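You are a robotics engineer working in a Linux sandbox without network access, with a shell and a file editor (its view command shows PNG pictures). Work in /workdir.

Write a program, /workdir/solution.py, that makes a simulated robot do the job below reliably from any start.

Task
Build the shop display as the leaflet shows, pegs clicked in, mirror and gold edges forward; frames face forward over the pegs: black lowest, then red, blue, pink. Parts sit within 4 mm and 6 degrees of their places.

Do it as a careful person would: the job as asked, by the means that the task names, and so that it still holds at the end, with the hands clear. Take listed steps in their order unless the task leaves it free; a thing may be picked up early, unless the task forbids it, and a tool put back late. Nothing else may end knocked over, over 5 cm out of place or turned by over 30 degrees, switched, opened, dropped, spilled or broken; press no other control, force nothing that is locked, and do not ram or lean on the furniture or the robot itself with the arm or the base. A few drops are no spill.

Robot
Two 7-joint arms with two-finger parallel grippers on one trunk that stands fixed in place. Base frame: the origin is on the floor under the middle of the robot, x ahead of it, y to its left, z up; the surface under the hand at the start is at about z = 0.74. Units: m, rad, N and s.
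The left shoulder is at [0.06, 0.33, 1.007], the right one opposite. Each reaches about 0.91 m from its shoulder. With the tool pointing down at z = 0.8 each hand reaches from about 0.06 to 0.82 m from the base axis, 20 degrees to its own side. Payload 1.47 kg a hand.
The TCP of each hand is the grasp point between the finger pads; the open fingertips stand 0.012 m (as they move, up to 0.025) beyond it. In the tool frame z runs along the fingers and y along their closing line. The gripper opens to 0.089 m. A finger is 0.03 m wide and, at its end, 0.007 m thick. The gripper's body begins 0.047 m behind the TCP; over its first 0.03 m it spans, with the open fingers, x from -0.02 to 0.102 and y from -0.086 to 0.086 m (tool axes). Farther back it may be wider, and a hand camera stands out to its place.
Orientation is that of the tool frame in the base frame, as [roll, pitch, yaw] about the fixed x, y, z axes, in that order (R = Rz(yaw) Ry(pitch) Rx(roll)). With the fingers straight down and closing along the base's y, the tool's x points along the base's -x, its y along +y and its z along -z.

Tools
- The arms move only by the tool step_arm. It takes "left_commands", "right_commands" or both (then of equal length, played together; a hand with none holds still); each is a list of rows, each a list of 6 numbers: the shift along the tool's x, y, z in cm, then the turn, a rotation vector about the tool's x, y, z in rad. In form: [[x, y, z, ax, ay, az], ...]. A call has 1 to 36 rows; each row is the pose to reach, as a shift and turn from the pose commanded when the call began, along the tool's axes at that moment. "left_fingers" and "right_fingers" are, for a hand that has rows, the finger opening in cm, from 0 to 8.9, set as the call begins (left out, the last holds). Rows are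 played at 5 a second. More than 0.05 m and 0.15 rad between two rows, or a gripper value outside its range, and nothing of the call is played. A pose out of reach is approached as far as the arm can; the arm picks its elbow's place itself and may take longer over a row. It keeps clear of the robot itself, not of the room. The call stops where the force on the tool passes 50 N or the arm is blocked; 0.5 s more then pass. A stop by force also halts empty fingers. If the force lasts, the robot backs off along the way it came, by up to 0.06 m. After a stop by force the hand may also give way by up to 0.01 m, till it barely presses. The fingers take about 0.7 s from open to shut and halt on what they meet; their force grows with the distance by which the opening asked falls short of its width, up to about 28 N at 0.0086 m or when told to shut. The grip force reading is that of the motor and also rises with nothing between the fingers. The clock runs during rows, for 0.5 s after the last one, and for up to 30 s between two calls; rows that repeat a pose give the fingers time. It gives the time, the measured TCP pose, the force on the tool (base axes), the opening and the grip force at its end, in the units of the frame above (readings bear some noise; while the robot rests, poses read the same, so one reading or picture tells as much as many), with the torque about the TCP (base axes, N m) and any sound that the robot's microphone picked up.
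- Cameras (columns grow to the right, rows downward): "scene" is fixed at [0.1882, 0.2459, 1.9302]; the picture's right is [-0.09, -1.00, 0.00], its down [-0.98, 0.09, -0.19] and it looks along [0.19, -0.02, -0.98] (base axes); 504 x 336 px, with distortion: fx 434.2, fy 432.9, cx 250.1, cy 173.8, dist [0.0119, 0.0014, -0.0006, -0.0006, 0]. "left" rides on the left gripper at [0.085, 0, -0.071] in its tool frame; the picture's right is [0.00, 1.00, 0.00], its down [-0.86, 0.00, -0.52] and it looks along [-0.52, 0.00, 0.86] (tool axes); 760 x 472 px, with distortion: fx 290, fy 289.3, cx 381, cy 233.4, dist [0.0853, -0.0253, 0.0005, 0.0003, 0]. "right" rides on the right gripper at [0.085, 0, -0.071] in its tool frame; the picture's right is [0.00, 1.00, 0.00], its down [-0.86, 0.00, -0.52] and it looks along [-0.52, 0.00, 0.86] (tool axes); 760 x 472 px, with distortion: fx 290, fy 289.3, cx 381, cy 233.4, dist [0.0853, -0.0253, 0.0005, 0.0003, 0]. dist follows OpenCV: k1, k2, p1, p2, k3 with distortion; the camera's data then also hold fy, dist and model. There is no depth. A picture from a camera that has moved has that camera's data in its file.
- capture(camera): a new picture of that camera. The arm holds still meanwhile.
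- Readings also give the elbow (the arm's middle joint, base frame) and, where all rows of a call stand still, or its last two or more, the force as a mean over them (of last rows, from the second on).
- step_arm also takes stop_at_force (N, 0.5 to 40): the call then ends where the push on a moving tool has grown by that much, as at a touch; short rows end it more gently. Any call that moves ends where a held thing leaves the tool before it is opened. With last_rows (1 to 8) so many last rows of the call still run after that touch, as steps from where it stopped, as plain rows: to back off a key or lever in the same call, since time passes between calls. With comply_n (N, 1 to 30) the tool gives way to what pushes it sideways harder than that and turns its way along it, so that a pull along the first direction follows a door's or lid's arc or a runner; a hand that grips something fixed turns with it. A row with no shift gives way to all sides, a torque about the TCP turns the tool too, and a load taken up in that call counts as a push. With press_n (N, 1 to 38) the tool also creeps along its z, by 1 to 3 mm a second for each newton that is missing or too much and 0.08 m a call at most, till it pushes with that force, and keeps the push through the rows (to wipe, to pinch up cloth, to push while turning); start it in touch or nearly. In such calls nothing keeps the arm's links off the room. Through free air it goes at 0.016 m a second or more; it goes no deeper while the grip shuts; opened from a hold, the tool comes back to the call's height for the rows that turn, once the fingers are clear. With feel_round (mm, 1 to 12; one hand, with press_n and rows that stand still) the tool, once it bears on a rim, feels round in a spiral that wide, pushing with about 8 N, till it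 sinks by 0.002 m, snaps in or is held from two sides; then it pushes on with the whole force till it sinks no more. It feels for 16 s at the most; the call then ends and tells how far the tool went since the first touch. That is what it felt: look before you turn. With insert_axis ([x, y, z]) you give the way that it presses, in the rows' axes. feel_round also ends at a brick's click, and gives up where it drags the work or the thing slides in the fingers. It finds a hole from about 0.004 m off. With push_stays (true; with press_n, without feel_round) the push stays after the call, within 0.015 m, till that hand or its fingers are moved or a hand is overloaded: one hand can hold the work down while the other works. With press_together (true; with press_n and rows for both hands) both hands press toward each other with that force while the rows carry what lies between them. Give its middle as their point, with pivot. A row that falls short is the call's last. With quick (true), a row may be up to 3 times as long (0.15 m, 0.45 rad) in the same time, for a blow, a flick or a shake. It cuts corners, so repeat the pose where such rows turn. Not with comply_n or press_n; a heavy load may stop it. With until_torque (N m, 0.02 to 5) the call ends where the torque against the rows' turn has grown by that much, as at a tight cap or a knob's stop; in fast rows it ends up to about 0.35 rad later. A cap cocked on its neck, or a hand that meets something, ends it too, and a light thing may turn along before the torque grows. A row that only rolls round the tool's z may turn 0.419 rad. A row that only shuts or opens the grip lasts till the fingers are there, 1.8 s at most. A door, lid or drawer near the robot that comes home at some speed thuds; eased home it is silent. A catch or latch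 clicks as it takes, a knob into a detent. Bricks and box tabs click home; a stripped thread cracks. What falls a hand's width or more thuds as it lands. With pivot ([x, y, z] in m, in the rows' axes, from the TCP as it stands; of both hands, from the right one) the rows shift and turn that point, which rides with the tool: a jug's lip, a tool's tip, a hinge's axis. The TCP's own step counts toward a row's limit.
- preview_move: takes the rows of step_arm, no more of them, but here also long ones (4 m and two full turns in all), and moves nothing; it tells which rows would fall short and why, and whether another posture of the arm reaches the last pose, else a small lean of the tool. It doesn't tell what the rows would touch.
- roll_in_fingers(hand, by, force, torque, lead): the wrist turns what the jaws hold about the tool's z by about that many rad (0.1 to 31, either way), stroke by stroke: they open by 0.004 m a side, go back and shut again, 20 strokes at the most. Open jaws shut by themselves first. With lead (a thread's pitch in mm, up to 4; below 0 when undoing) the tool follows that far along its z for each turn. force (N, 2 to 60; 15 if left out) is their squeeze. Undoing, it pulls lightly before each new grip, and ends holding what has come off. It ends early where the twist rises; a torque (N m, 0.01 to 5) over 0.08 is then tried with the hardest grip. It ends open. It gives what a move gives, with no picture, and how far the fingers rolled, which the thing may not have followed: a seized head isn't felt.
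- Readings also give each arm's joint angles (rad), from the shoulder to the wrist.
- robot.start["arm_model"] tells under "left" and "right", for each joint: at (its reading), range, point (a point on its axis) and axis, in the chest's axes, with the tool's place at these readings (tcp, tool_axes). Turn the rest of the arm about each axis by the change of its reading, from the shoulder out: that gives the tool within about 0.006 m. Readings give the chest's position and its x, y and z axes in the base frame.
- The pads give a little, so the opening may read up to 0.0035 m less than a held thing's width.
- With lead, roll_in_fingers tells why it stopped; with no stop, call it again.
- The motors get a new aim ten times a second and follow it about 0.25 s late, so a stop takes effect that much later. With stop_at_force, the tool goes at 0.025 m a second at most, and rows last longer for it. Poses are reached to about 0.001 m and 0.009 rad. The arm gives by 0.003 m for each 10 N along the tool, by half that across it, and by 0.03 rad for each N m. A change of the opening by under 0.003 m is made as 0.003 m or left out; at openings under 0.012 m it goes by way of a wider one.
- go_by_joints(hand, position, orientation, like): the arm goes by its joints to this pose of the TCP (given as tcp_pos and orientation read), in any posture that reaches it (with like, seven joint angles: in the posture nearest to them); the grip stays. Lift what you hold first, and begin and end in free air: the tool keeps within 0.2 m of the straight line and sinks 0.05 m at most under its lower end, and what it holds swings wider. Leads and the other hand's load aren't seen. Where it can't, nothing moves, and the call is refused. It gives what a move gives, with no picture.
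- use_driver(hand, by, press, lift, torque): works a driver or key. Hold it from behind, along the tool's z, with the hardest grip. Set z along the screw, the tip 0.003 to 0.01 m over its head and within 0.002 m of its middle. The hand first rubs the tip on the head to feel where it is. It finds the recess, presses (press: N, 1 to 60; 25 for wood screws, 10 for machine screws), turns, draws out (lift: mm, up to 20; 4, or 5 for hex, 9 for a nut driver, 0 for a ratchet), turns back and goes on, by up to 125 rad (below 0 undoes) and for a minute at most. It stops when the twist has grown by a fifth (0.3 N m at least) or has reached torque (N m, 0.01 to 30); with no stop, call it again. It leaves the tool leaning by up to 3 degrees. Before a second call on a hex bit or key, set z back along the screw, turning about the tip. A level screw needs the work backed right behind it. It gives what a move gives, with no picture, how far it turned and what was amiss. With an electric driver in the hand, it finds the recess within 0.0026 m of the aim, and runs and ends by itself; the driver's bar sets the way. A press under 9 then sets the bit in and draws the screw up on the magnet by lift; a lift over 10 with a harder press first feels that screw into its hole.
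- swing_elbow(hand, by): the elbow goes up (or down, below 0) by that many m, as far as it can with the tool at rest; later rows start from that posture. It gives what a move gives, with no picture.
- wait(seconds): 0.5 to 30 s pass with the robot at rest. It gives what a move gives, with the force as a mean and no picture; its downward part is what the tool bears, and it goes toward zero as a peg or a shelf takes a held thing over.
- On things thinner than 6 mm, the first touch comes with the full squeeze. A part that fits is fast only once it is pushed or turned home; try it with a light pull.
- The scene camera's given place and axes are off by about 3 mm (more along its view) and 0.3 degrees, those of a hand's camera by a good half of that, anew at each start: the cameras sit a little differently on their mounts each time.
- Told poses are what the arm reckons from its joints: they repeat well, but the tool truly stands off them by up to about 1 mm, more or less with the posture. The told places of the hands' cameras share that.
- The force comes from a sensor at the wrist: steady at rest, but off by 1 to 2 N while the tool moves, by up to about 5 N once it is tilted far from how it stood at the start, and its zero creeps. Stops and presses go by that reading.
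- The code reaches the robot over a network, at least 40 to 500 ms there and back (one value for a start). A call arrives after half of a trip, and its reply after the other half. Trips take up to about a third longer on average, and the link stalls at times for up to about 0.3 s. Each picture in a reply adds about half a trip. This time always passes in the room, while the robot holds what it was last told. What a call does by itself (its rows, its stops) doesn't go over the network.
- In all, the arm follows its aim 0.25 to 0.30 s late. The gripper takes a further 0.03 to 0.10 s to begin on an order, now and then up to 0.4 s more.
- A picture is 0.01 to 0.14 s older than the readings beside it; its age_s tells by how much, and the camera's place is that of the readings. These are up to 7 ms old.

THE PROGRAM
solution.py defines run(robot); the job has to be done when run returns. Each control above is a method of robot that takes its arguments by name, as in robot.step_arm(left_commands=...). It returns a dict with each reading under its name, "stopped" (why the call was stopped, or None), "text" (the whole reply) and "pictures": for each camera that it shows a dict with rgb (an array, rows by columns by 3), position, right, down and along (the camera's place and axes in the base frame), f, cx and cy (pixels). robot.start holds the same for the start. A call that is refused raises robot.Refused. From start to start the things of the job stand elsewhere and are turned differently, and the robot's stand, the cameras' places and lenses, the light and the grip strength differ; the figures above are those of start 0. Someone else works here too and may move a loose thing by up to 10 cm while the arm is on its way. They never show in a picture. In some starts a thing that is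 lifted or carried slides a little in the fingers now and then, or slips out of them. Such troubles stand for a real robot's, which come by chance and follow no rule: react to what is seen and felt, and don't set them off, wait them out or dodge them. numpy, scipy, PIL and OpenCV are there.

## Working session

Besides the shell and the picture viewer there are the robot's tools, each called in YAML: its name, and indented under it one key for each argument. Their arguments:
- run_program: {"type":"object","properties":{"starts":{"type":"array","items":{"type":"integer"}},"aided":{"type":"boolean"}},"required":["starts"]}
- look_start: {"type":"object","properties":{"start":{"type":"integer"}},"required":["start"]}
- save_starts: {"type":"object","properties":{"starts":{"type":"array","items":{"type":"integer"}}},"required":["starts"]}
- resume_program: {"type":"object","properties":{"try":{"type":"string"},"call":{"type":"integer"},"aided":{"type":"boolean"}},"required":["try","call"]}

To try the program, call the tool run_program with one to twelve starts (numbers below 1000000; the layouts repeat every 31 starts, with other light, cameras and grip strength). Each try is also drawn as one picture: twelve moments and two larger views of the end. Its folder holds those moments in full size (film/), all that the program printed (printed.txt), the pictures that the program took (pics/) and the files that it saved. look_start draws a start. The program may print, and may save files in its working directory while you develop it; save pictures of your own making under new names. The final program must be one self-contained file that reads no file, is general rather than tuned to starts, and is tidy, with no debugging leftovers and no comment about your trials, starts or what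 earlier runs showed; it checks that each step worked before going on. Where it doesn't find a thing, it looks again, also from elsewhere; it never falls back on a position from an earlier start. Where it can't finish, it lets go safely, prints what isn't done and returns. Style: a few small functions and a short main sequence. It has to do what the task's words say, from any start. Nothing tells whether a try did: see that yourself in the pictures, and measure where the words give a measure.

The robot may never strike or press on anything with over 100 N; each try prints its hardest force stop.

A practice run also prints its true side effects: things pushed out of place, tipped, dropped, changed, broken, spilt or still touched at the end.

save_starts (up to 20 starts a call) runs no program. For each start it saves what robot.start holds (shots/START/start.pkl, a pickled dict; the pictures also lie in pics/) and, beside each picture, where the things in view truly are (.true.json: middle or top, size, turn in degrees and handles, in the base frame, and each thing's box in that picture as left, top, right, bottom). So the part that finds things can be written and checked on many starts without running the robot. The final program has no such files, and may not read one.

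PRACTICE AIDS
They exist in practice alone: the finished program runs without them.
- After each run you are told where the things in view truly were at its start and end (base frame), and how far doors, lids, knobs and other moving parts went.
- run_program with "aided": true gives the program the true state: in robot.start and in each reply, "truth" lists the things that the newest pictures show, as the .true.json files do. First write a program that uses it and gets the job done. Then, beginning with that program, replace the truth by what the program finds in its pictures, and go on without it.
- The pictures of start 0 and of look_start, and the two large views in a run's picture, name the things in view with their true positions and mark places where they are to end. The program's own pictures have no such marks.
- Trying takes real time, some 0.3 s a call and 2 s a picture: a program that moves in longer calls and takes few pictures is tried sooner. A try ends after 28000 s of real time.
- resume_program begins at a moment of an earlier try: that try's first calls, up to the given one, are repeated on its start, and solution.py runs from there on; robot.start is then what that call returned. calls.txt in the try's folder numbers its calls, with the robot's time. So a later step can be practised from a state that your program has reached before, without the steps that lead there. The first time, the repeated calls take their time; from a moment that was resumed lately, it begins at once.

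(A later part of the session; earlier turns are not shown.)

```bash
cd /workdir && cat src/d_parts.py; cat src/h_run.py
```

```text
# ---------------------------------------------------------------- how each part is held and where it goes

GRASP = np.dtype([('tool', float, (4, 4)), ('entry', float, (4, 4)), ('at', float, 3), ('width', float), ('opening', float),
                  ('cost', float), ('taking', BOX, 15), ('leaving', BOX, 15)])
RELEASE = 7 * MM


def swept_hand(width, opening):
    """The room that the gripper needs to go from one opening to the other."""
    hand = joined([gripper(opening), gripper(width)[:2]])
    hand['half'][6:-2] += 2 * MM
    return hand


def pinches(at, across, down, width, depth, cost=0, tilts=(0, 22, -22, 45, -45, 62, -62), lean=(0, 0, 0), spare=12, aside=0):
    """Grasps about a point of a part (mm, degrees): the pads close across it and reach so deep beyond it.

    Each tilt turns the tool about its closing line. With a lean, the fingers come round the part askew, and
    the part turns to them as they close. They open so much wider than the part, and stand so far aside along it.
    """
    at, width, depth, opening = np.multiply(at, MM), width * MM, depth * MM, min(width + spare, 88) * MM
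    grasps = []
    for tilt, side in itertools.product(np.radians(tilts), (1, -1)):
        sin, cos, back = abs(math.sin(tilt)) + 1e-9, math.cos(tilt), np.cross(across, down) * (1 if tilt >= 0 else -1)
        along, edge = cos * down - sin * back, cos * back + sin * down
        corner = at + depth * down + back * (min(depth * cos / sin, 0.03 * cos) - min(depth * sin / cos, 0.03 * sin)) / 2
        corner += aside * MM * np.cross(across, down)
        tool = pose_of(np.cross(side * across, along), side * across, along, corner - 0.015 * edge - tip_of(width) * along)
        entry = turn_about(at, np.radians(lean)) @ tool
        grasps.append((tool, entry, at, width, opening, cost + tilt ** 2 + length(np.radians(lean)) * 5,
                       moved(swept_hand(width, opening), entry), moved(swept_hand(width, width + RELEASE), tool)))
    return np.array(grasps, GRASP)


def panel_grasps():
    faces = [pinches(at, X, -Z, 5, depth, cost) for at, depth, cost in (
        ((0, 20, 78), 22, 0), ((0, 20, 80), 12, 0.5), ((0, 64, 100), 20, 1), ((0, -14, 54), 14, 1.5))]
    edges = [pinches(at, across, way * X, width, 1.3, cost, (0, 25, -25, 45, -45)) for way in (1, -1)
             for at, across, width, cost in (((0, -36, 33.5), Z, 67, 1), ((0, 100, 140), Y, 22, 4), ((0, -86, 19.5), Z, 39, 5))]
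    return faces + edges


def shelf_grasps():
    deep = [pinches((x, 0, 2.5), Y, way * Z, 48, 9, abs(x) / 50, spare=14) for way in (1, -1) for x in (0, 28, -28, 68, -68)]
    flat = [pinches((x, 0, 2.5), Y, way * Z, 48, 1.3, 2 + abs(x) / 50, (0, 25, -25, 45, -45)) for way in (1, -1) for x in (0, 45, -45)]
    leaning = [pinches((0, 0, 2.5), Y, way * Z, 48, 6, 0.5, (0, 22, -22), (lean, 0, 0), 16) for way in (1, -1) for lean in (10, -10)]
    faces = [pinches((x, -14 * way, 2.5), Z, way * Y, 5, 10, 3, (0, 45, -45)) for way in (1, -1) for x in (0, 55, -55)]
    return deep + flat + leaning + faces


def peg_grasps():
    sides = (X, Y, unit(X + Y), unit(X - Y))
    upright = [pinches((0, 0, 15), across, -Z, 13, depth, cost, (0,)) for across in sides for depth, cost in ((7.5, 0), (5.5, 1))]
    by_stem = [pinches((0, 0, -6.4), X, -Y, 13, 5.2, 0, (0,)), *(pinches((0, 0, 5), across, Z, 13, 3.6, 1, (0,)) for across in sides)]
    lying = [pinches((0, 0, 11), across, -Y, width, 5.2, cost, (0, 25, -25, 45, -45, 60, -60), (0, lean, 0), 16)
             for across, width, cost in ((X, 13, 0), (Z, 21, 1)) for lean in (0, 22, -22)]
    askew = [(X, 13, lean, 16 + abs(lean) / 8) for lean in range(-60, 61, 12)] + [(Z, 21, lean, 14) for lean in (0, 11, -11, 22, -22)]
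    in_a_gap = [pinches((0, 0, 11), across, -Y, width, 5.2, 2 + abs(aside) / 10, (0, 14, -14, 26, -26), (0, lean, 0), spare, aside)
                for across, width, lean, spare in askew for aside in (0, 4, -4, 8, -8)]
    return upright + by_stem + lying + in_a_gap


def mirror_grasps():
    faces = [pinches((x, 0, 88), Y, -Z, 4, 14, abs(x) / 60) for x in (0, 40, -40)]
    ends = [pinches((72 * way, 0, 70), Y, -way * X, 4, 12, 2, (0, 22, -22, 40, -40)) for way in (1, -1)]
    rim = [(x, z, down) for x in (0, 40, -40, 72, -72) for z, down in ((93, -Z), (7, Z))]
    rim += [(83 * way, z, -way * X) for way in (1, -1) for z in (18, 50, 82)]
    shallow = [pinches((x, 0, z), Y, down, 4, 9, 4) for x, z, down in rim]
    tab = [pinches((0, -way, 117), X, way * Y, 60, depth, 6 - depth, (0,)) for way in (1, -1) for depth in (4, 2.1, 1.4, 0.7)]
    far = [pinches((0, -2 * way, 108.4), X, way * Y, 60, 3, 7, (25, -25, 40, -40)) for way in (1, -1)]
    return faces + ends + shallow + tab + far


def sign_grasps(long, thick, high):
    faces = [pinches((x * long, 0, high - below), Y, -Z, thick, depth, abs(x) + cost)
             for x in (0, 0.3, -0.3) for below, depth, cost in ((10, high - 24, 0), (4, 3, 1.5))]
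    leaning = [pinches((x * long, 0, high - 12), Y, -Z, thick, 8, abs(x), (0, 30, -30), (lean, 0, 0), 14 + 0.35 * abs(lean))
               for x in (0, 0.3, -0.3) for lean in (25, -25, 45, -45) if thick > 10]
    edges = [pinches((x * long, 0, high / 2), Z, way * Y, high, thick / 2 - 1.2, 1 + abs(x), (0, 25, -25, 45, -45))
             for x in (0, 0.3, -0.3) for way in (1, -1)]
    return faces + leaning + edges + [pinches((0.3 * way * long, 0, 8), Y, Z, thick, 6, 2, (0, 45, -45)) for way in (1, -1)]


def frame_grasps():
    top = [pinches((x, y, 30), Y, -Z, width, depth, cost, spare=10)
           for x, y, width, depth, cost in ((32, 5.5, 19, 16, 0.3), (0, 7, 24, 8, 1), (-36, 9.5, 28, 14, 1))]
    end = [pinches((x, 4, 24), Y, -Z, width, 10, cost, tilts, spare=11)
           for x, width, cost, tilts in ((54, 15.5, -1, (-35, -50, -65)), (64, 13.5, -0.5, (-62, -68, -75)))]
    leaning = [pinches((x, y, 28), Y, -Z, width, 8, 1, (0, 30, -30), (lean, 0, 0), 12 + 0.35 * abs(lean))
               for x, y, width in ((36, 5, 18), (-36, 9.5, 28)) for lean in (25, -25, 45, -45)]
    flat = [pinches((x, y, 23.3), Z, way * Y, 45.7, depth, 2, (0, 25, -25, 45, -45), (lean, 0, 0))
            for x in (34.4, -34.4) for way, y, depth, lean in ((-1, -3, 0.6, 0), (1, -2.5, 5, 0), (1, -2.5, 4, 20))]
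    foot = [pinches((x, -2, 5), Y, Z, 5, 6, 2, (0, 25, -25), (lean, 0, 0), 16) for x in (28, -28) for lean in (0, -25)]
    return top + end + leaning + flat + foot


@dataclass(eq=False)
class Kind:
    """A sort of thing: its shape, how it can lie, how it is held, and how it goes into its seat."""
    name: str
    shape: Shape
    lies: tuple = ((0, 0, 0),)  # The turns (degrees) in which it rests on the bench; it is put aside in the first.
    twins: tuple = ((0, 0, 0),)  # The turns that leave it as it is.
    grasps: list = ()
    depth: float = 0  # How far it sinks into or over what takes it (mm).
    sidestep: float = 0  # How far in front of its seat it comes down (mm).
    drop: float = 0  # How far above its seat it is let go, for want of room for the fingers (mm).
    blank: tuple = ()  # Spans along x and z of a patch of its face that has print only when it is upside down (mm).
    push: float = 12  # The force to feel it home with; none for what is only set down.
    wobble: float = 0.008  # How much it may stand askew between the pads.

    def __post_init__(self):
        turns = pose(turn=np.radians(self.lies))
        self.resting = pose(np.outer(TABLE - place(turns, self.shape.corners)[..., 2].min(1), Z)) @ turns
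        self.twins = np.array([turn_about(self.shape.centre, turn) for turn in np.radians(self.twins)])
        self.face = np.eye(3)[np.ptp(self.shape.corners, axis=0).argmin()]
        self.hull = box('grey', *np.c_[self.shape.corners.min(0), self.shape.corners.max(0)] / MM)
        grasps = np.concatenate([np.zeros(0, GRASP), *self.grasps])
        self.grasps = grasps[clearance(grasps['taking'][:, :-2], self.shape.boxes) > 2 * MM] if len(grasps) else grasps

    def nearest_rest(self, where):
        return np.argmax(self.resting[:, 2, :3] @ where[2, :3])


FLAT, TWO_SIDED = ((90, 0, 0), (-90, 0, 0)), ((0, 0, 0), (0, 0, 180))
FRAME_LIES = [(turn, 0, 0) for turn in (0, 90, -75, -110, -147)]
KINDS = {kind.name: kind for kind in (
    Kind('plinth', PLINTH),
    Kind('side panel', PANEL, ((0, 90, 0), (0, -90, 0)), grasps=panel_grasps(), depth=12),
    Kind('shelf', SHELF, grasps=shelf_grasps(), depth=5, sidestep=4),
    Kind('peg', PEG, (FLAT[0], (180, 0, 0)), [(0, 0, turn) for turn in range(0, 360, 30)], peg_grasps(), depth=5, push=5),
    Kind('mirror', MIRROR, FLAT, grasps=mirror_grasps(), depth=34),
    Kind('header', HEADER, ((0, 0, 0), *FLAT), TWO_SIDED, sign_grasps(150, 12, 40), depth=12, blank=((-31, -25), (13, 27)), push=8),
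    Kind('name plate', PLATE, FLAT, TWO_SIDED, sign_grasps(100, 4, 34), depth=6, drop=4, blank=((-38, 38), (12, 16)), push=8),
    *(Kind(f'{paint} frame', shape, FRAME_LIES, grasps=frame_grasps(), depth=16, push=0, wobble=0.08)
      for paint, shape in FRAMES.items()))}


@dataclass(eq=False)
class Thing:
    kind: Kind
    pose: np.ndarray
    lost: bool = False
    fallen: bool = False
    missing: bool = False

    def __post_init__(self):
        self.origin, self.shunned = self.pose, np.zeros((2, len(self.kind.grasps)))

    def boxes(self):
        return moved(self.kind.shape.boxes, self.pose)

    def centre(self):
        return place(self.pose, self.kind.shape.centre)


@dataclass(eq=False)
class Seat:
    """A place in the display, in the plinth's frame, with the seats that bear it and the thing that is in it."""
    kind: Kind
    at: np.ndarray
    on: list
    thing: Thing = None
    clicked: bool = True

    def __post_init__(self):
        self.shunned = np.zeros((2, len(self.kind.grasps)))
        self.leeway = 1 if self.kind.push else 0.8  # The misfit that passes; it grows a little with each check.


def leaflet_seats():
    """The plinth's seat and then all others in the order of the leaflet."""
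    def seat(name, at, *on):
        return Seat(KINDS[name], pose(np.multiply(at, MM)), list(on))

    plinth = seat('plinth', (0, 0, 0))
    panels = [seat('side panel', (x, 9, 8), plinth) for x in (78, -78)]
    shelves = [seat('shelf', (0, 50 * k - 77, 42 + 28 * k), *panels) for k in range(4)]
    pegs = [seat('peg', (0, 50 * k - 88, 42 + 28 * k), shelves[k]) for k in range(4)]
    mirror = seat('mirror', (0, 109, 124), *panels)
    signs = [seat('header', (0, 109, 224), mirror), seat('name plate', (0, -116, 10), plinth)]
    frames = [seat(f'{paint} frame', (0, 50 * k - 86.3, 47 + 28 * k), shelves[k], pegs[k]) for k, paint in enumerate(FRAMES)]
    return [plinth, *panels, *shelves, *pegs, mirror, *signs, *frames]


# ---------------------------------------------------------------- the job

def spots_for(bench, arm):
    """Where a hand could put what it holds: back where it came from, on clear spots as it can rest, or else just as it is held."""
    thing, grasp, around = arm.held, np.zeros(1, GRASP), bench.boxes(arm.held)
    grasp['tool'], grasp['leaving'] = inverse(arm.grip), moved(swept_hand(arm.width, arm.width + RELEASE), inverse(arm.grip))
    for resting in (None, *thing.kind.resting, lowered(thing)):
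        spots = thing.origin[None] if resting is None else free_spots(bench, thing, resting, around, 200)
        if len(spots):
            yield from (spots[spot] for _, spot, _ in cheapest(hold_costs([arm], spots, grasp, False, around), 3))


def empty_hands(bench):
    """Puts down whatever a hand still holds; where there is no spot for it, straight below."""
    for arm in (arm for arm in bench.arms if arm.held):
        for spot in itertools.islice(spots_for(bench, arm), 5):
            with contextlib.suppress(Trouble):
                put_down(bench, arm, spot)
            if not arm.held:
                break
        else:
            with contextlib.suppress(Trouble):
                arm.held.lost = arm.held.fallen = True
                arm.creep([lowered(arm.held) @ inverse(arm.grip)], 0.005, 4)
                let_go(arm)


def attempt(step, bench, *arguments):
    """Runs a step. If it goes wrong, tells so and frees the hands."""
    try:
        step(bench, *arguments)
    except Trouble as trouble:
        print(trouble)
        empty_hands(bench)


def find_lost(bench, kind=None):
    """Seeks the plinth and the parts that have gone out of sight; a second time only those of the kind that is needed."""
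    for thing in [bench.plinth, *bench.loose()]:
        if thing.lost and (thing is bench.plinth or not thing.missing or bench.loose(kind)[0] is thing):
            attempt(seek, bench, thing)


def outlook(bench, thing):
    """The seat that a part will go to, the site of the display by then, and what will stand round the part."""
    seat = next(seat for seat in bench.seats if seat.kind is thing.kind and not seat.thing)
    site = bench.plinth.pose if bench.site is None else bench.site
    used = {each.kind for each in bench.seats[:bench.seats.index(seat)]} - {seat.kind}
    gone = [each.thing for each in bench.built()] + [each for each in bench.loose() if each.kind in used]
    return seat, site, joined([bench.boxes(thing, *gone), display_before(bench, seat, site)])


def set_aside(bench, thing, keep_out):
    """Moves a part to a spot from where it can go to its seat later."""
    seat, site, later = outlook(bench, thing)
    plan = plan_aside(bench, thing, pick_costs(bench, thing, bench.boxes(thing)), Seating(bench, seat, site, later), joined([later, keep_out]))
    if not plan.first:
        raise Trouble(f'there is no way to put the {thing.kind.name} aside')
    pick(bench, thing, plan.first)
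    put_down(bench, plan.first.arm, plan.spot)


def unblock(bench, thing):
    """Puts aside a neighbour that keeps the hands from a part, or draws a far shelf nearer."""
    for other in sorted(bench.loose(), key=lambda other: length(other.centre() - thing.centre()))[1:5]:
        if np.isfinite(pick_costs(bench, thing, bench.boxes(thing, other))).any():
            return set_aside(bench, other, moved(box('grey', 70, 70, 70), pose(thing.centre())))
    if thing.kind.shape is not SHELF:
        raise Trouble(f'the hands can not get at the {thing.kind.name}')
    draw_shelf(bench, thing)


def make_room(bench):
    """Puts aside the parts that the display would run into on the way to its site, or would shut in as it grows."""
    way = joined([] if bench.site is None else [swept_plinth(bench, bench.site)])
    for thing in bench.loose():
        if not thing.lost and thing.kind.shape not in (PANEL, MIRROR):
            later = pick_costs(bench, thing, outlook(bench, thing)[2]).min()
            now = pick_costs(bench, thing, bench.boxes(thing)).min() if later > 4 else later
            if math.isinf(now) and math.isinf(later):
                attempt(unblock, bench, thing)
            elif later > now + 4 or clearance(thing.boxes()[None], way)[0] < 0.012:
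                attempt(set_aside, bench, thing, way)


def prepare(bench):
    """Makes room for the display and, once its side panels stand, draws it nearer if it is too far away."""
    for _ in range(7):
        find_lost(bench)
        bench.site, before = choose_site(bench), {thing: thing.pose for thing in [bench.plinth, *bench.loose()]}
        make_room(bench)
        if all(thing.pose is was and (thing.missing or not thing.lost) for thing, was in before.items()):
            if bench.site is None or not bench.seats[2].thing:
                return
            attempt(draw_display, bench)
    bench.site = None


def bring(bench, seat):
    """Takes a part to its seat, or a step nearer to it."""
    things = [thing for thing in bench.loose(seat.kind) if not thing.lost]
    if not things:
        return
    seating = Seating(bench, seat, bench.plinth.pose, bench.boxes(*things))
    plans = ((thing, best_plan(bench, thing, seating)) for thing in sorted(things, key=lambda thing: not thing.fallen))
    thing, plan = next(((thing, plan) for thing, plan in plans if plan.first), (things[0], None))
    if plan is None:
        return unblock(bench, thing)
    pick(bench, thing, plan.first)
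    if plan.spot is not None:
        return put_down(bench, plan.first.arm, plan.spot)
    if plan.second:
        hand_over(bench, plan)
    hold = plan.second or plan.first
    clicks = hold.arm.clicks
    shun(bench, seat, hold)
    where = insert(bench, hold.arm, seat, plan.twin)
    if thing.kind.shape is PEG and (hold.arm.clicks > clicks or click_in(hold.arm, place(where, 21 * MM * Z))):
        return bench.enter(seat, thing)
    confirm(bench, seat, thing, [bench.look(hold.arm)])
    seat.clicked = thing.kind.shape is not PEG


def fill(bench, seat):
    """Gets a part of the right kind into a seat, in as many goes as that takes."""
    for _ in range(12):
        if not seat.thing and not any(arm.held for arm in bench.arms):
            find_lost(bench, seat.kind)
            attempt(bring, bench, seat)
    if not seat.thing:
        raise Trouble(f'no {seat.kind.name} could be put in its place')


def inspect(bench):
    """Looks the display over, and puts right those of its free parts that have been upset."""
    free = [seat for seat in bench.seats if not any(seat in other.on for other in bench.seats)]
    views = look_round(bench, place(bench.plinth.pose, np.array([seat.at[:3, 3] for seat in free])), 0.3, 3)
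    for seat in free:
        attempt(confirm, bench, seat, seat.thing, views)
    for seat in free:
        fill(bench, seat)


def build(bench):
    survey(bench, overview(bench))
    for seat in bench.seats[1:]:
        if seat in bench.seats[1:4:2]:
            prepare(bench)
        fill(bench, seat)
    inspect(bench)


def run(robot):
    cv2.setNumThreads(1)
    bench = Bench(robot)
    attempt(build, bench)
    for arm in bench.arms:
        attempt(Bench.park, bench, arm)
    missing = [seat.kind.name for seat in bench.seats if not (seat.thing and seat.clicked)]
    print('not done: ' + ', '.join(missing) if missing else 'the display is built')
```

```bash
cd /workdir && cat src/e_bench.py
```

```text
# ---------------------------------------------------------------- keeping track of the bench

BASES = moved(cylinder('white', 112, (0, 1100)), pose([(0.06, 0.33, 0), (0.06, -0.33, 0)])).ravel()
SEEN = 0.3  # The share of its edges from which a thing counts as seen.
STOCK = (  # Things that are looked for together, each with its place in the group (mm).
    [(KINDS['plinth'], (0, 0, 0))],
    [(Kind('mirror rack', MIRROR_RACK), (0, 0, 0)), (KINDS['mirror'], (0, 0, 4)), (KINDS['name plate'], (0, -72, 6))],
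    [(Kind('panel rack', PANEL_RACK), (0, 0, 0)), *((KINDS['side panel'], (x, 0, 4)) for x in (-24, 24))],
    [(Kind('rails', RAILS), (0, 0, 0)), *((KINDS['shelf'], (0, 78 * k - 117, 12)) for k in range(4))],
    [(Kind('leaflet', LEAFLET), (0, 0, 0))],
    [(Kind('carton', CARTON), (0, 0, 0))],
    [(Kind('dish', DISH, grasps=[pinches((0, 0, 10), across, -Z, 50, 6) for across in (X, Y)]), (0, 0, 0))])
SINGLES = ['header', *(f'{paint} frame' for paint in FRAMES), *['peg'] * 4]
IN_RACK = {'header': pose((0, 0, TABLE + 6 * MM)), 'peg': pose((0, 0, TABLE + 12 * MM))}


@functools.cache
def shape_of(*seats):
    return Shape(*(moved(seat.kind.shape.boxes, seat.at) for seat in seats))


class Bench:
    """The arms, the things as they were last seen, and the seats of the display."""

    def __init__(self, robot):
        self.arms = [Arm(robot, side) for side in ('left', 'right')]
        self.seats, self.things, self.outline, self.site = leaflet_seats(), [], None, None

    @property
    def plinth(self):
        return self.seats[0].thing

    @property
    def dish(self):
        return next(thing for thing in self.things if thing.kind.shape is DISH)

    def other(self, arm):
        return self.arms[arm is self.arms[0]]

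    def built(self):
        return [seat for seat in self.seats if seat.thing]

    def parts(self):
        return [thing for thing in self.things if any(thing.kind is seat.kind for seat in self.seats[1:])]

    def loose(self, kind=None):
        """The parts that are not in the display yet, of one kind or of all; those in sight and near come first."""
        seated = [seat.thing for seat in self.seats]
        things = [thing for thing in self.parts() if thing not in seated and kind in (None, thing.kind)]
        return sorted(things, key=lambda thing: (thing.lost, thing.pose[0, 3]))

    def boxes(self, *without):
        return joined(thing.boxes() for thing in self.things if thing not in without and not thing.missing)

    def obstacles(self, arm):
        return joined([TOP, BASES, self.boxes(*(each.held for each in self.arms)), self.other(arm).boxes()])

    def sighted(self, thing):
        """The shape by which a thing is seen, and the boxes of all else. The plinth is seen with what is built on it."""
        if thing is not self.plinth:
            return thing.kind.shape, self.boxes(thing)
        firm = [seat for seat in self.built() if seat.kind.push]
        return shape_of(*firm), self.boxes(*(seat.thing for seat in firm))

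    def note(self, thing, where):
        thing.pose, thing.lost, thing.missing = where, False, False
        if thing is self.plinth:
            for seat in self.built():
                seat.thing.pose = where @ seat.at

    def enter(self, seat, thing):
        seat.thing, thing.pose, thing.lost = thing, self.plinth.pose @ seat.at, False

    def look(self, arm):
        other = self.other(arm)
        return arm.view(arm.picture(), arm.pose, [moved(gripper(other.width), other.pose)])

    def move(self, arm, goal, opening=None):
        """Takes a hand to a pose in free air. Its fingers narrow on the way, but widen only there."""
        change, path = 0 if opening is None else opening - arm.width, arm.route(goal, self.obstacles(arm))
        if path is None or not arm.follow(path, opening if change < -MM else None):
            raise NoWay(f'the {arm.side} hand found no way')
        if change > MM:
            arm.set_fingers(opening)

    def park(self, arm):
        """Takes an arm out of the way, straight up first if it finds no other way, and puts its posture right."""
        if not arm.parked():
            try:
                self.move(arm, arm.rest())
            except NoWay:
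                self.move(arm, raised(arm.aim, max(0.05, 1.05 - arm.aim[2, 3])))
                arm.straighten(self.obstacles(arm))
                self.move(arm, arm.rest())
        if arm.astray() > 0.5:
            arm.straighten(self.obstacles(arm))

    def travel(self, arm, goal, opening=None):
        """Moves a hand with the other one out of its way; if need be, from high above the goal or from its place of rest."""
        if not self.other(arm).held:
            with contextlib.suppress(NoWay):
                self.park(self.other(arm))
        if arm.astray() > 1:
            arm.straighten(self.obstacles(arm))
        with contextlib.suppress(NoWay):
            return self.move(arm, goal, opening)
        with contextlib.suppress(NoWay):
            self.move(arm, raised(goal, max(0.08, 1.08 - goal[2, 3])), opening)
            arm.straighten(self.obstacles(arm))
            return self.move(arm, goal, opening)
        self.park(arm)
        self.move(arm, goal, opening)


def overview(bench):
    """Views of the whole bench from high above it, by each empty hand; later ones are taken from other places."""
    views, first = [], bench.outline is None
    for arm, inner, outer in zip(bench.arms[::-1], (-0.03, 0.25), (-0.28, 0.55)):
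        shots = []
        for x, y, outward in () if arm.held else ((0.42, outer, 0.4), (0.66, outer, 0.65), (0.66, inner, 0.65), (0.42, inner, 0.4)):
            aside = 0 if first else RANDOM.uniform(-0.12, 0.12)
            with contextlib.suppress(NoWay):
                bench.travel(arm, pointing_down(x, y + aside, 1.1, outward), 0.089)
                shots.append((arm.picture(), arm.pose))
        if first:
            arm.calibrate([picture for picture, _ in shots])
        views += [arm.view(*shot) for shot in shots]
    return views


def levelled(shape, where, rest, level=TABLE):
    """The pose nearest to this one in which a shape rests in this way on a top at this height."""
    up, drop = where[:3, :3] @ rest[2, :3], level - TABLE + (place(rest, shape.centre) - place(where, shape.centre))[2]
    return nudged(where, shape.centre, np.r_[drop * Z, unit(np.cross(up, Z)) * math.acos(min(1, up[2]))])


def untwisted(shape, where):
    """The pose itself or, for a round thing, the pose with its y axis turned up or to the left."""
    aim = (Z if abs(where[2, 2]) < 0.9 else Y) @ where[:3, :3]
    return where @ pose(turn=math.atan2(aim[0], aim[1]) * -Z) if shape is PEG else where


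def settled(bench, thing, where):
    """The pose in which a thing lies exactly on the top below it, if it nearly does."""
    kind, where, centre = thing.kind, untwisted(thing.kind.shape, where), place(where, thing.kind.shape.centre)
    level = centre[2] - cast(centre, -Z[None], joined([TOP, bench.boxes(thing, *bench.loose())]))[0][0]
    flat = levelled(kind.shape, where, kind.resting[kind.nearest_rest(where)], max(level, TABLE))
    rise = (place(flat, kind.shape.centre) - centre)[2]
    return flat if offset(flat, where)[1] < 0.15 + 4.5 * MM / kind.shape.size and -10 * MM < rise < 5 * MM else where


def survey(bench, views):
    """Finds all things; those that don't show are marked as lost, to be looked for again."""
    bench.outline = bench_outline(views)

    def search(shape, resting, area):
        play = Play(shape.size / 20, 0.2, MM, 0.004)
        found = find(shape, views, bench.boxes(), resting[None], play, lambda points: within(area, points) > 0.005)
        return replace(found, pose=levelled(shape, found.pose, resting))

    groups = {}
    for enough in (0.6, 0.5, SEEN, -1):
        for group in (group for group in STOCK if group[0][0].name not in groups):
            places = [pose(np.multiply(at, MM)) for _, at in group]
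            shape = Shape(*(moved(kind.shape.boxes, at) for (kind, _), at in zip(group, places)))
            found = search(shape, pose(TABLE * Z), bench.outline)
            if found.share * min(1, found.matched / 40) > enough:
                things = [Thing(kind, found.pose @ at, enough < 0) for (kind, _), at in zip(group, places)]
                groups[group[0][0].name], bench.things = things[0], bench.things + things
    bench.seats[0].thing, rack = groups['plinth'], groups['mirror rack']
    for name in SINGLES:
        thing, area = Thing(KINDS[name], None), cv2.convexHull(corners(rack.boxes())[0, :, :2].astype('f4'))[:, 0]
        found = search(thing.kind.shape, thing.kind.resting[0], bench.outline)
        if name in IN_RACK:
            racked = search(thing.kind.shape, IN_RACK[name], area)
            found = racked if racked.share > SEEN and racked.worth > 0.5 * found.worth else found
        thing.pose, thing.lost = settled(bench, thing, found.pose), found.share < SEEN
        bench.things.append(thing)


def level_play(shape):
    return Play(3 * MM, 6 * MM / shape.size, 0.25 * MM, 0.3 * MM / shape.size)


def track(bench, thing, views, far=0.006, enough=SEEN):
    """Measures a thing again near its last place. It is lost if the views should show it there and don't."""
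    shape, others = bench.sighted(thing)
    starts = [settled(bench, thing, thing.pose) if thing is bench.plinth else thing.pose]
    starts += [turned_round(shape, thing.pose)] * (thing.kind.name in SINGLES)
    found = refit(shape, views, others, starts, level_play(shape), Play(far, (0.028 / shape.size) ** 2 + far, 0, 0))
    if found.share > enough:
        bench.note(thing, untwisted(shape, found.pose))
    elif found.expected > 8 + 100 * shape.size:
        thing.lost = True


def track_held(bench, arm, aside=None):
    """Measures how the held thing sits between the pads, where it may have slid, and gives the views.

    The other hand looks at it from aside as well if that is asked for or, unless it is declined, in doubt.
    """
    thing, views = arm.held, [bench.look(arm)]
    shape, wobble, others, expected = thing.kind.shape, thing.kind.wobble, bench.boxes(thing), arm.pose @ arm.grip
    slack = min(2.5 * MM, shape.size / 20)
    firm, free, roam = (Play(shift, turn, wobble * 0.04, wobble, arm.pose[:3, 1])
                        for shift, turn in ((0.3 * MM, 0.002), (slack, 0.015), (7 * MM, 0.05)))
    stayed, slid = (fit(shape, views, others, expected, play) for play in (firm, free))
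    found = slid if slid.share > stayed.share + 0.04 else stayed
    apart, angle = offset(found.pose, expected, shape.centre)
    doubt = shape is not PEG and (found.share < 1.5 * SEEN or apart > 1.3 * slack or angle > 0.08)
    if aside or aside is None and doubt:
        with contextlib.suppress(Trouble):
            views.append(look_at(bench, place(expected, shape.corners), 0.15 + shape.size / 2, views))
            found = refit(shape, views, others, [expected], replace(free, turn=0.04), roam)
            bench.park(bench.other(arm))
    if found.share > SEEN:
        thing.pose, arm.grip = found.pose, inverse(arm.pose) @ found.pose
    return views


def look_at(bench, points, distance, earlier):
    """A view of these points from a side that shows them and that the earlier views were not taken from."""
    centre, count, choices = points.mean(0), 300, []
    points = RANDOM.permutation(points)[:24]
    sizes, axes = np.linalg.svd(points - centre)[1:]
    faces = unit(1 / (sizes + MM))[:, None] * axes
    leans = np.clip(RANDOM.normal(size=(count, 3)) * (0.4, 0.4, 0), -0.75, 0.75)
    turns = pose(turn=leans) @ pose(turn=np.outer(RANDOM.uniform(0, 2 * math.pi, count), Z)) @ pointing_down(0, 0, 0)
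    sights = np.outer(distance + 0.14 * RANDOM.random(count) ** 3, unit(Z - 0.15 * Y))
    for arm in (arm for arm in bench.arms if not arm.held):
        other = bench.other(arm)
        obstacles = joined([TOP, BASES, bench.boxes(), *[other.boxes()] * bool(other.held)])
        tools = pose(centre - place(turns @ arm.mount, sights[:, None])[:, 0]) @ turns
        (joints, reached), eyes = arm.chain.solve(tools), place(tools, arm.mount[:3, 3])
        reached &= (clearance(arm.bodies(joints), obstacles) > 0.029) & (tools[:, 0, 3] > 0.24)
        for tool, angles, eye, cost in zip(tools[reached], joints[reached], eyes[reached], strain(joints[reached])):
            way, far = unit(eye - centre), length(eye - centre)
            hidden = cast(eye, points - eye, obstacles)[0] < 1 - 0.025 / far
            hidden = np.mean(hidden | (cast(eye, points - eye, moved(gripper(other.width), other.pose))[0] < bool(other.held)))
            alike = sum(max(0, 0.9 - length(way - unit(view.camera[:3, 3] - centre))) for view in earlier)
            cost += 0.4 * (np.abs(angles - arm.joints).max() + 3 * arm.parked()) + 3 * far / distance
            choices.append((cost + 6 * hidden + 5 * alike + 2 * abs(way[2] - 0.8) - 4 * length(faces @ way), arm, tool))
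    for _, arm, tool in sorted(choices, key=lambda choice: choice[0])[:4]:
        with contextlib.suppress(NoWay):
            bench.travel(arm, tool)
            return bench.look(arm)
    raise Trouble('no place to look from')


def look_round(bench, points, distance, count=2):
    views = []
    for _ in range(count):
        views.append(look_at(bench, points, distance, views))
    return views


def bearers(boxes):
    """The bench and those of these boxes that are wide enough for something to lie on."""
    return joined([TOP, boxes[np.where(np.abs(boxes['pose'][:, 2, :3]) < 0.5, boxes['half'], 1).min(1) > 5 * MM]])


def tumbled(kind, tops):
    """Ways in which a dropped thing may lie on these boxes: flat, or askew against something."""
    count = 600
    askew = RANDOM.random((count, 1)) < 0.4
    poses = pose(turn=RANDOM.normal(size=(count, 3)) * 0.5 * askew) @ RANDOM.choice(np.r_[kind.resting, [np.eye(4)]], count)
    levels = np.where(RANDOM.random(count) < 0.5, TABLE, RANDOM.choice(corners(tops)[..., 2].max(1), count))
    return pose(np.outer(levels - place(poses, kind.shape.corners)[..., 2].min(1), Z)) @ poses


def face_pairs(shape, where, pairs, views, others):
    """For each view of a flat part's face: how much that is its front, and its colours at those pairs of points that show."""
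    for view in views:
        eye = view.camera[:3, 3]
        front = unit(place(where, shape.centre) - eye) @ where[:3, 1]
        points = place(where if front > 0 else turned_round(shape, where), pairs)
        pixels, free = view.project(points)[0], cast(eye, points.reshape(-1, 3) - eye, joined([others, view.robot_boxes]))[0] > 0.98
        shown = (free.reshape(-1, 2) & (sample(view.valid, pixels) > 0)).all(1)
        if abs(front) > 0.3 and shown.mean() > 0.6:
            yield front, sample(view.rgb, pixels)[shown].astype(float)


def right_way_up(kind, where, views, others):
    """The pose of a sign or that pose upside down, whichever has less print on the sign's blank patch."""
    across, up = (grid.ravel() for grid in np.meshgrid(*(np.linspace(*span, 16) * MM for span in kind.blank)))
    patch, over = np.c_[across, np.full_like(up, kind.shape.corners[:, 1].min()), up], turn_about(kind.shape.centre, math.pi * Y)
    faces = face_pairs(kind.shape, where, np.stack([patch, place(over, patch)], 1), views, others)
    return where @ over if sum(abs(front) * colours.min(2).std(0) @ (1, -1) for front, colours in faces) > 0 else where


def glass_side(where, views, others):
    """The pose of the mirror or that pose turned round, going by whether the rim of the glass shows on the face in view."""
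    rim = MIRROR.edges[MIRROR.edges['paint'] == 'glass']
    pairs, against = rim['at'][:, None] + rim['out'][:, None] * np.outer((-3 * MM, 3 * MM), (1, 0, 1)), 0
    for front, colours in face_pairs(MIRROR, where, pairs, views, others):
        contrast = length(colours[:, 0] - colours[:, 1]) / length(colours[:, 1] + 10)
        against += front * (0.055 - min(0.12, np.percentile(contrast, 30)))
    return turned_round(MIRROR, where) if against > 0.01 else where


def measure(bench, thing, guess, views):
    """The fit of a part that may lie anyhow. It is taken to lie flat on something unless the views speak against that."""
    kind, shape, others = thing.kind, thing.kind.shape, bench.boxes(thing)
    play, roam = Play(4 * MM, 8 * MM / shape.size, 6 * MM, 6 * MM / shape.size), Play(6 * MM, (0.028 / shape.size) ** 2, 3 * MM, 0.1)
    found = refit(shape, views, others, [guess, turned_round(shape, guess)], play, roam)
    where, tops = untwisted(shape, found.pose), bearers(others)
    found.pose = raised(where, max(0, TABLE - place(where, shape.corners)[:, 2].min()))
    for level in corners(tops[clearance(tops[:, None], moved(kind.hull, where)) < 0.008])[..., 2].max(1):
        flat = levelled(shape, where, kind.resting[kind.nearest_rest(where)], level)
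        if np.less(offset(flat, where, shape.centre), (0.009, 0.12 + 1.5 * roam.turn)).all():
            flat = refit(shape, views, others, [flat, turned_round(shape, flat)], level_play(shape), replace(roam, lift=0, tilt=0))
            found = replace(flat, pose=untwisted(shape, flat.pose)) if flat.worth > 0.8 * found.worth else found
    if kind.blank:
        found.pose = right_way_up(kind, found.pose, views, others)
    if shape is MIRROR:
        found.pose = glass_side(found.pose, views, others)
    return found


def search_round(bench, thing, views, radius, wrong):
    """The best fit of a lost thing so near its last place, as it stood or else tumbled, but not at the wrong places."""
    (shape, others), last = bench.sighted(thing), thing.centre()
    tops = bearers(others)
    tops = tops[clearance(tops[:, None], moved(box('grey', 0, 0, 1000), pose(last)), radius) < radius]

    def inside(points):
        gaps = clearance(moved(box('grey', 0, 0, 0), pose(points)), joined([TOP, others]), shape.size / 2)
        apart = length(points[:, None] - np.reshape(wrong, (-1, 3))).min(1, initial=1)
        near = (length((points - last)[:, :2]) < radius) & (within(bench.outline, points) > 0)
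        return near & (apart > 0.02) & (gaps > -2 * MM) & (gaps < shape.size / 2.01)

    level, free = Play(shape.size / 20, 0.2, MM, 0.004), Play(shape.size / 20, 0.2, 0.005, 0.3)
    fits = [fit(shape, views, others, thing.pose, level), find(shape, views, others, thing.pose[None], level, inside)]
    if thing is not bench.plinth:
        landed = raised(lowered(thing), 1 - cast(np.r_[last[:2], TABLE + 1], -Z[None], tops)[0][0])
        fits += [refit(shape, views, others, [landed], free, Play(spread, 0.3, 6 * MM, 0.3)) for spread in (0.01, 0.025)]
        fits += [find(shape, views, others, tumbled(thing.kind, tops), free, inside) for _ in range(3)]
        fits += [find(shape, views, others, None, Play(0.02, 0.4, 0.02, 0.4), inside) for _ in range(5)]
    return max(fits, key=lambda found: found.worth * inside(place(found.pose[None], shape.centre))[0])


def seek(bench, thing):
    """Looks for a lost thing round its last place, then all over the bench, and makes sure of it from nearby."""
    (shape, others), wrong = bench.sighted(thing), []
    for radius in (0.16, 2, 0.3, 2):
        ground = np.r_[thing.centre()[:2], TABLE + 0.02] + SIGNS * (0.05, 0.05, 0)
        views = overview(bench) if radius > 1 else look_round(bench, ground, 0.2 + radius * 0.7)
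        for _ in range(2):
            guess = search_round(bench, thing, views, radius, wrong)
            if guess.share < 0.6 * SEEN:
                break
            near = look_round(bench, place(guess.pose, shape.corners), 0.15 + shape.size / 2)
            found = fit(shape, near, others, guess.pose, level_play(shape)) if thing is bench.plinth else measure(bench, thing, guess.pose, near)
            if found.share > 1.2 * SEEN:
                return bench.note(thing, found.pose)
            views = views + near
            wrong += [place(guess.pose, shape.centre)] * bool(found.share < 0.6 * SEEN)
    thing.missing = True
    raise Trouble(f'the {thing.kind.name} is nowhere to be seen')
```

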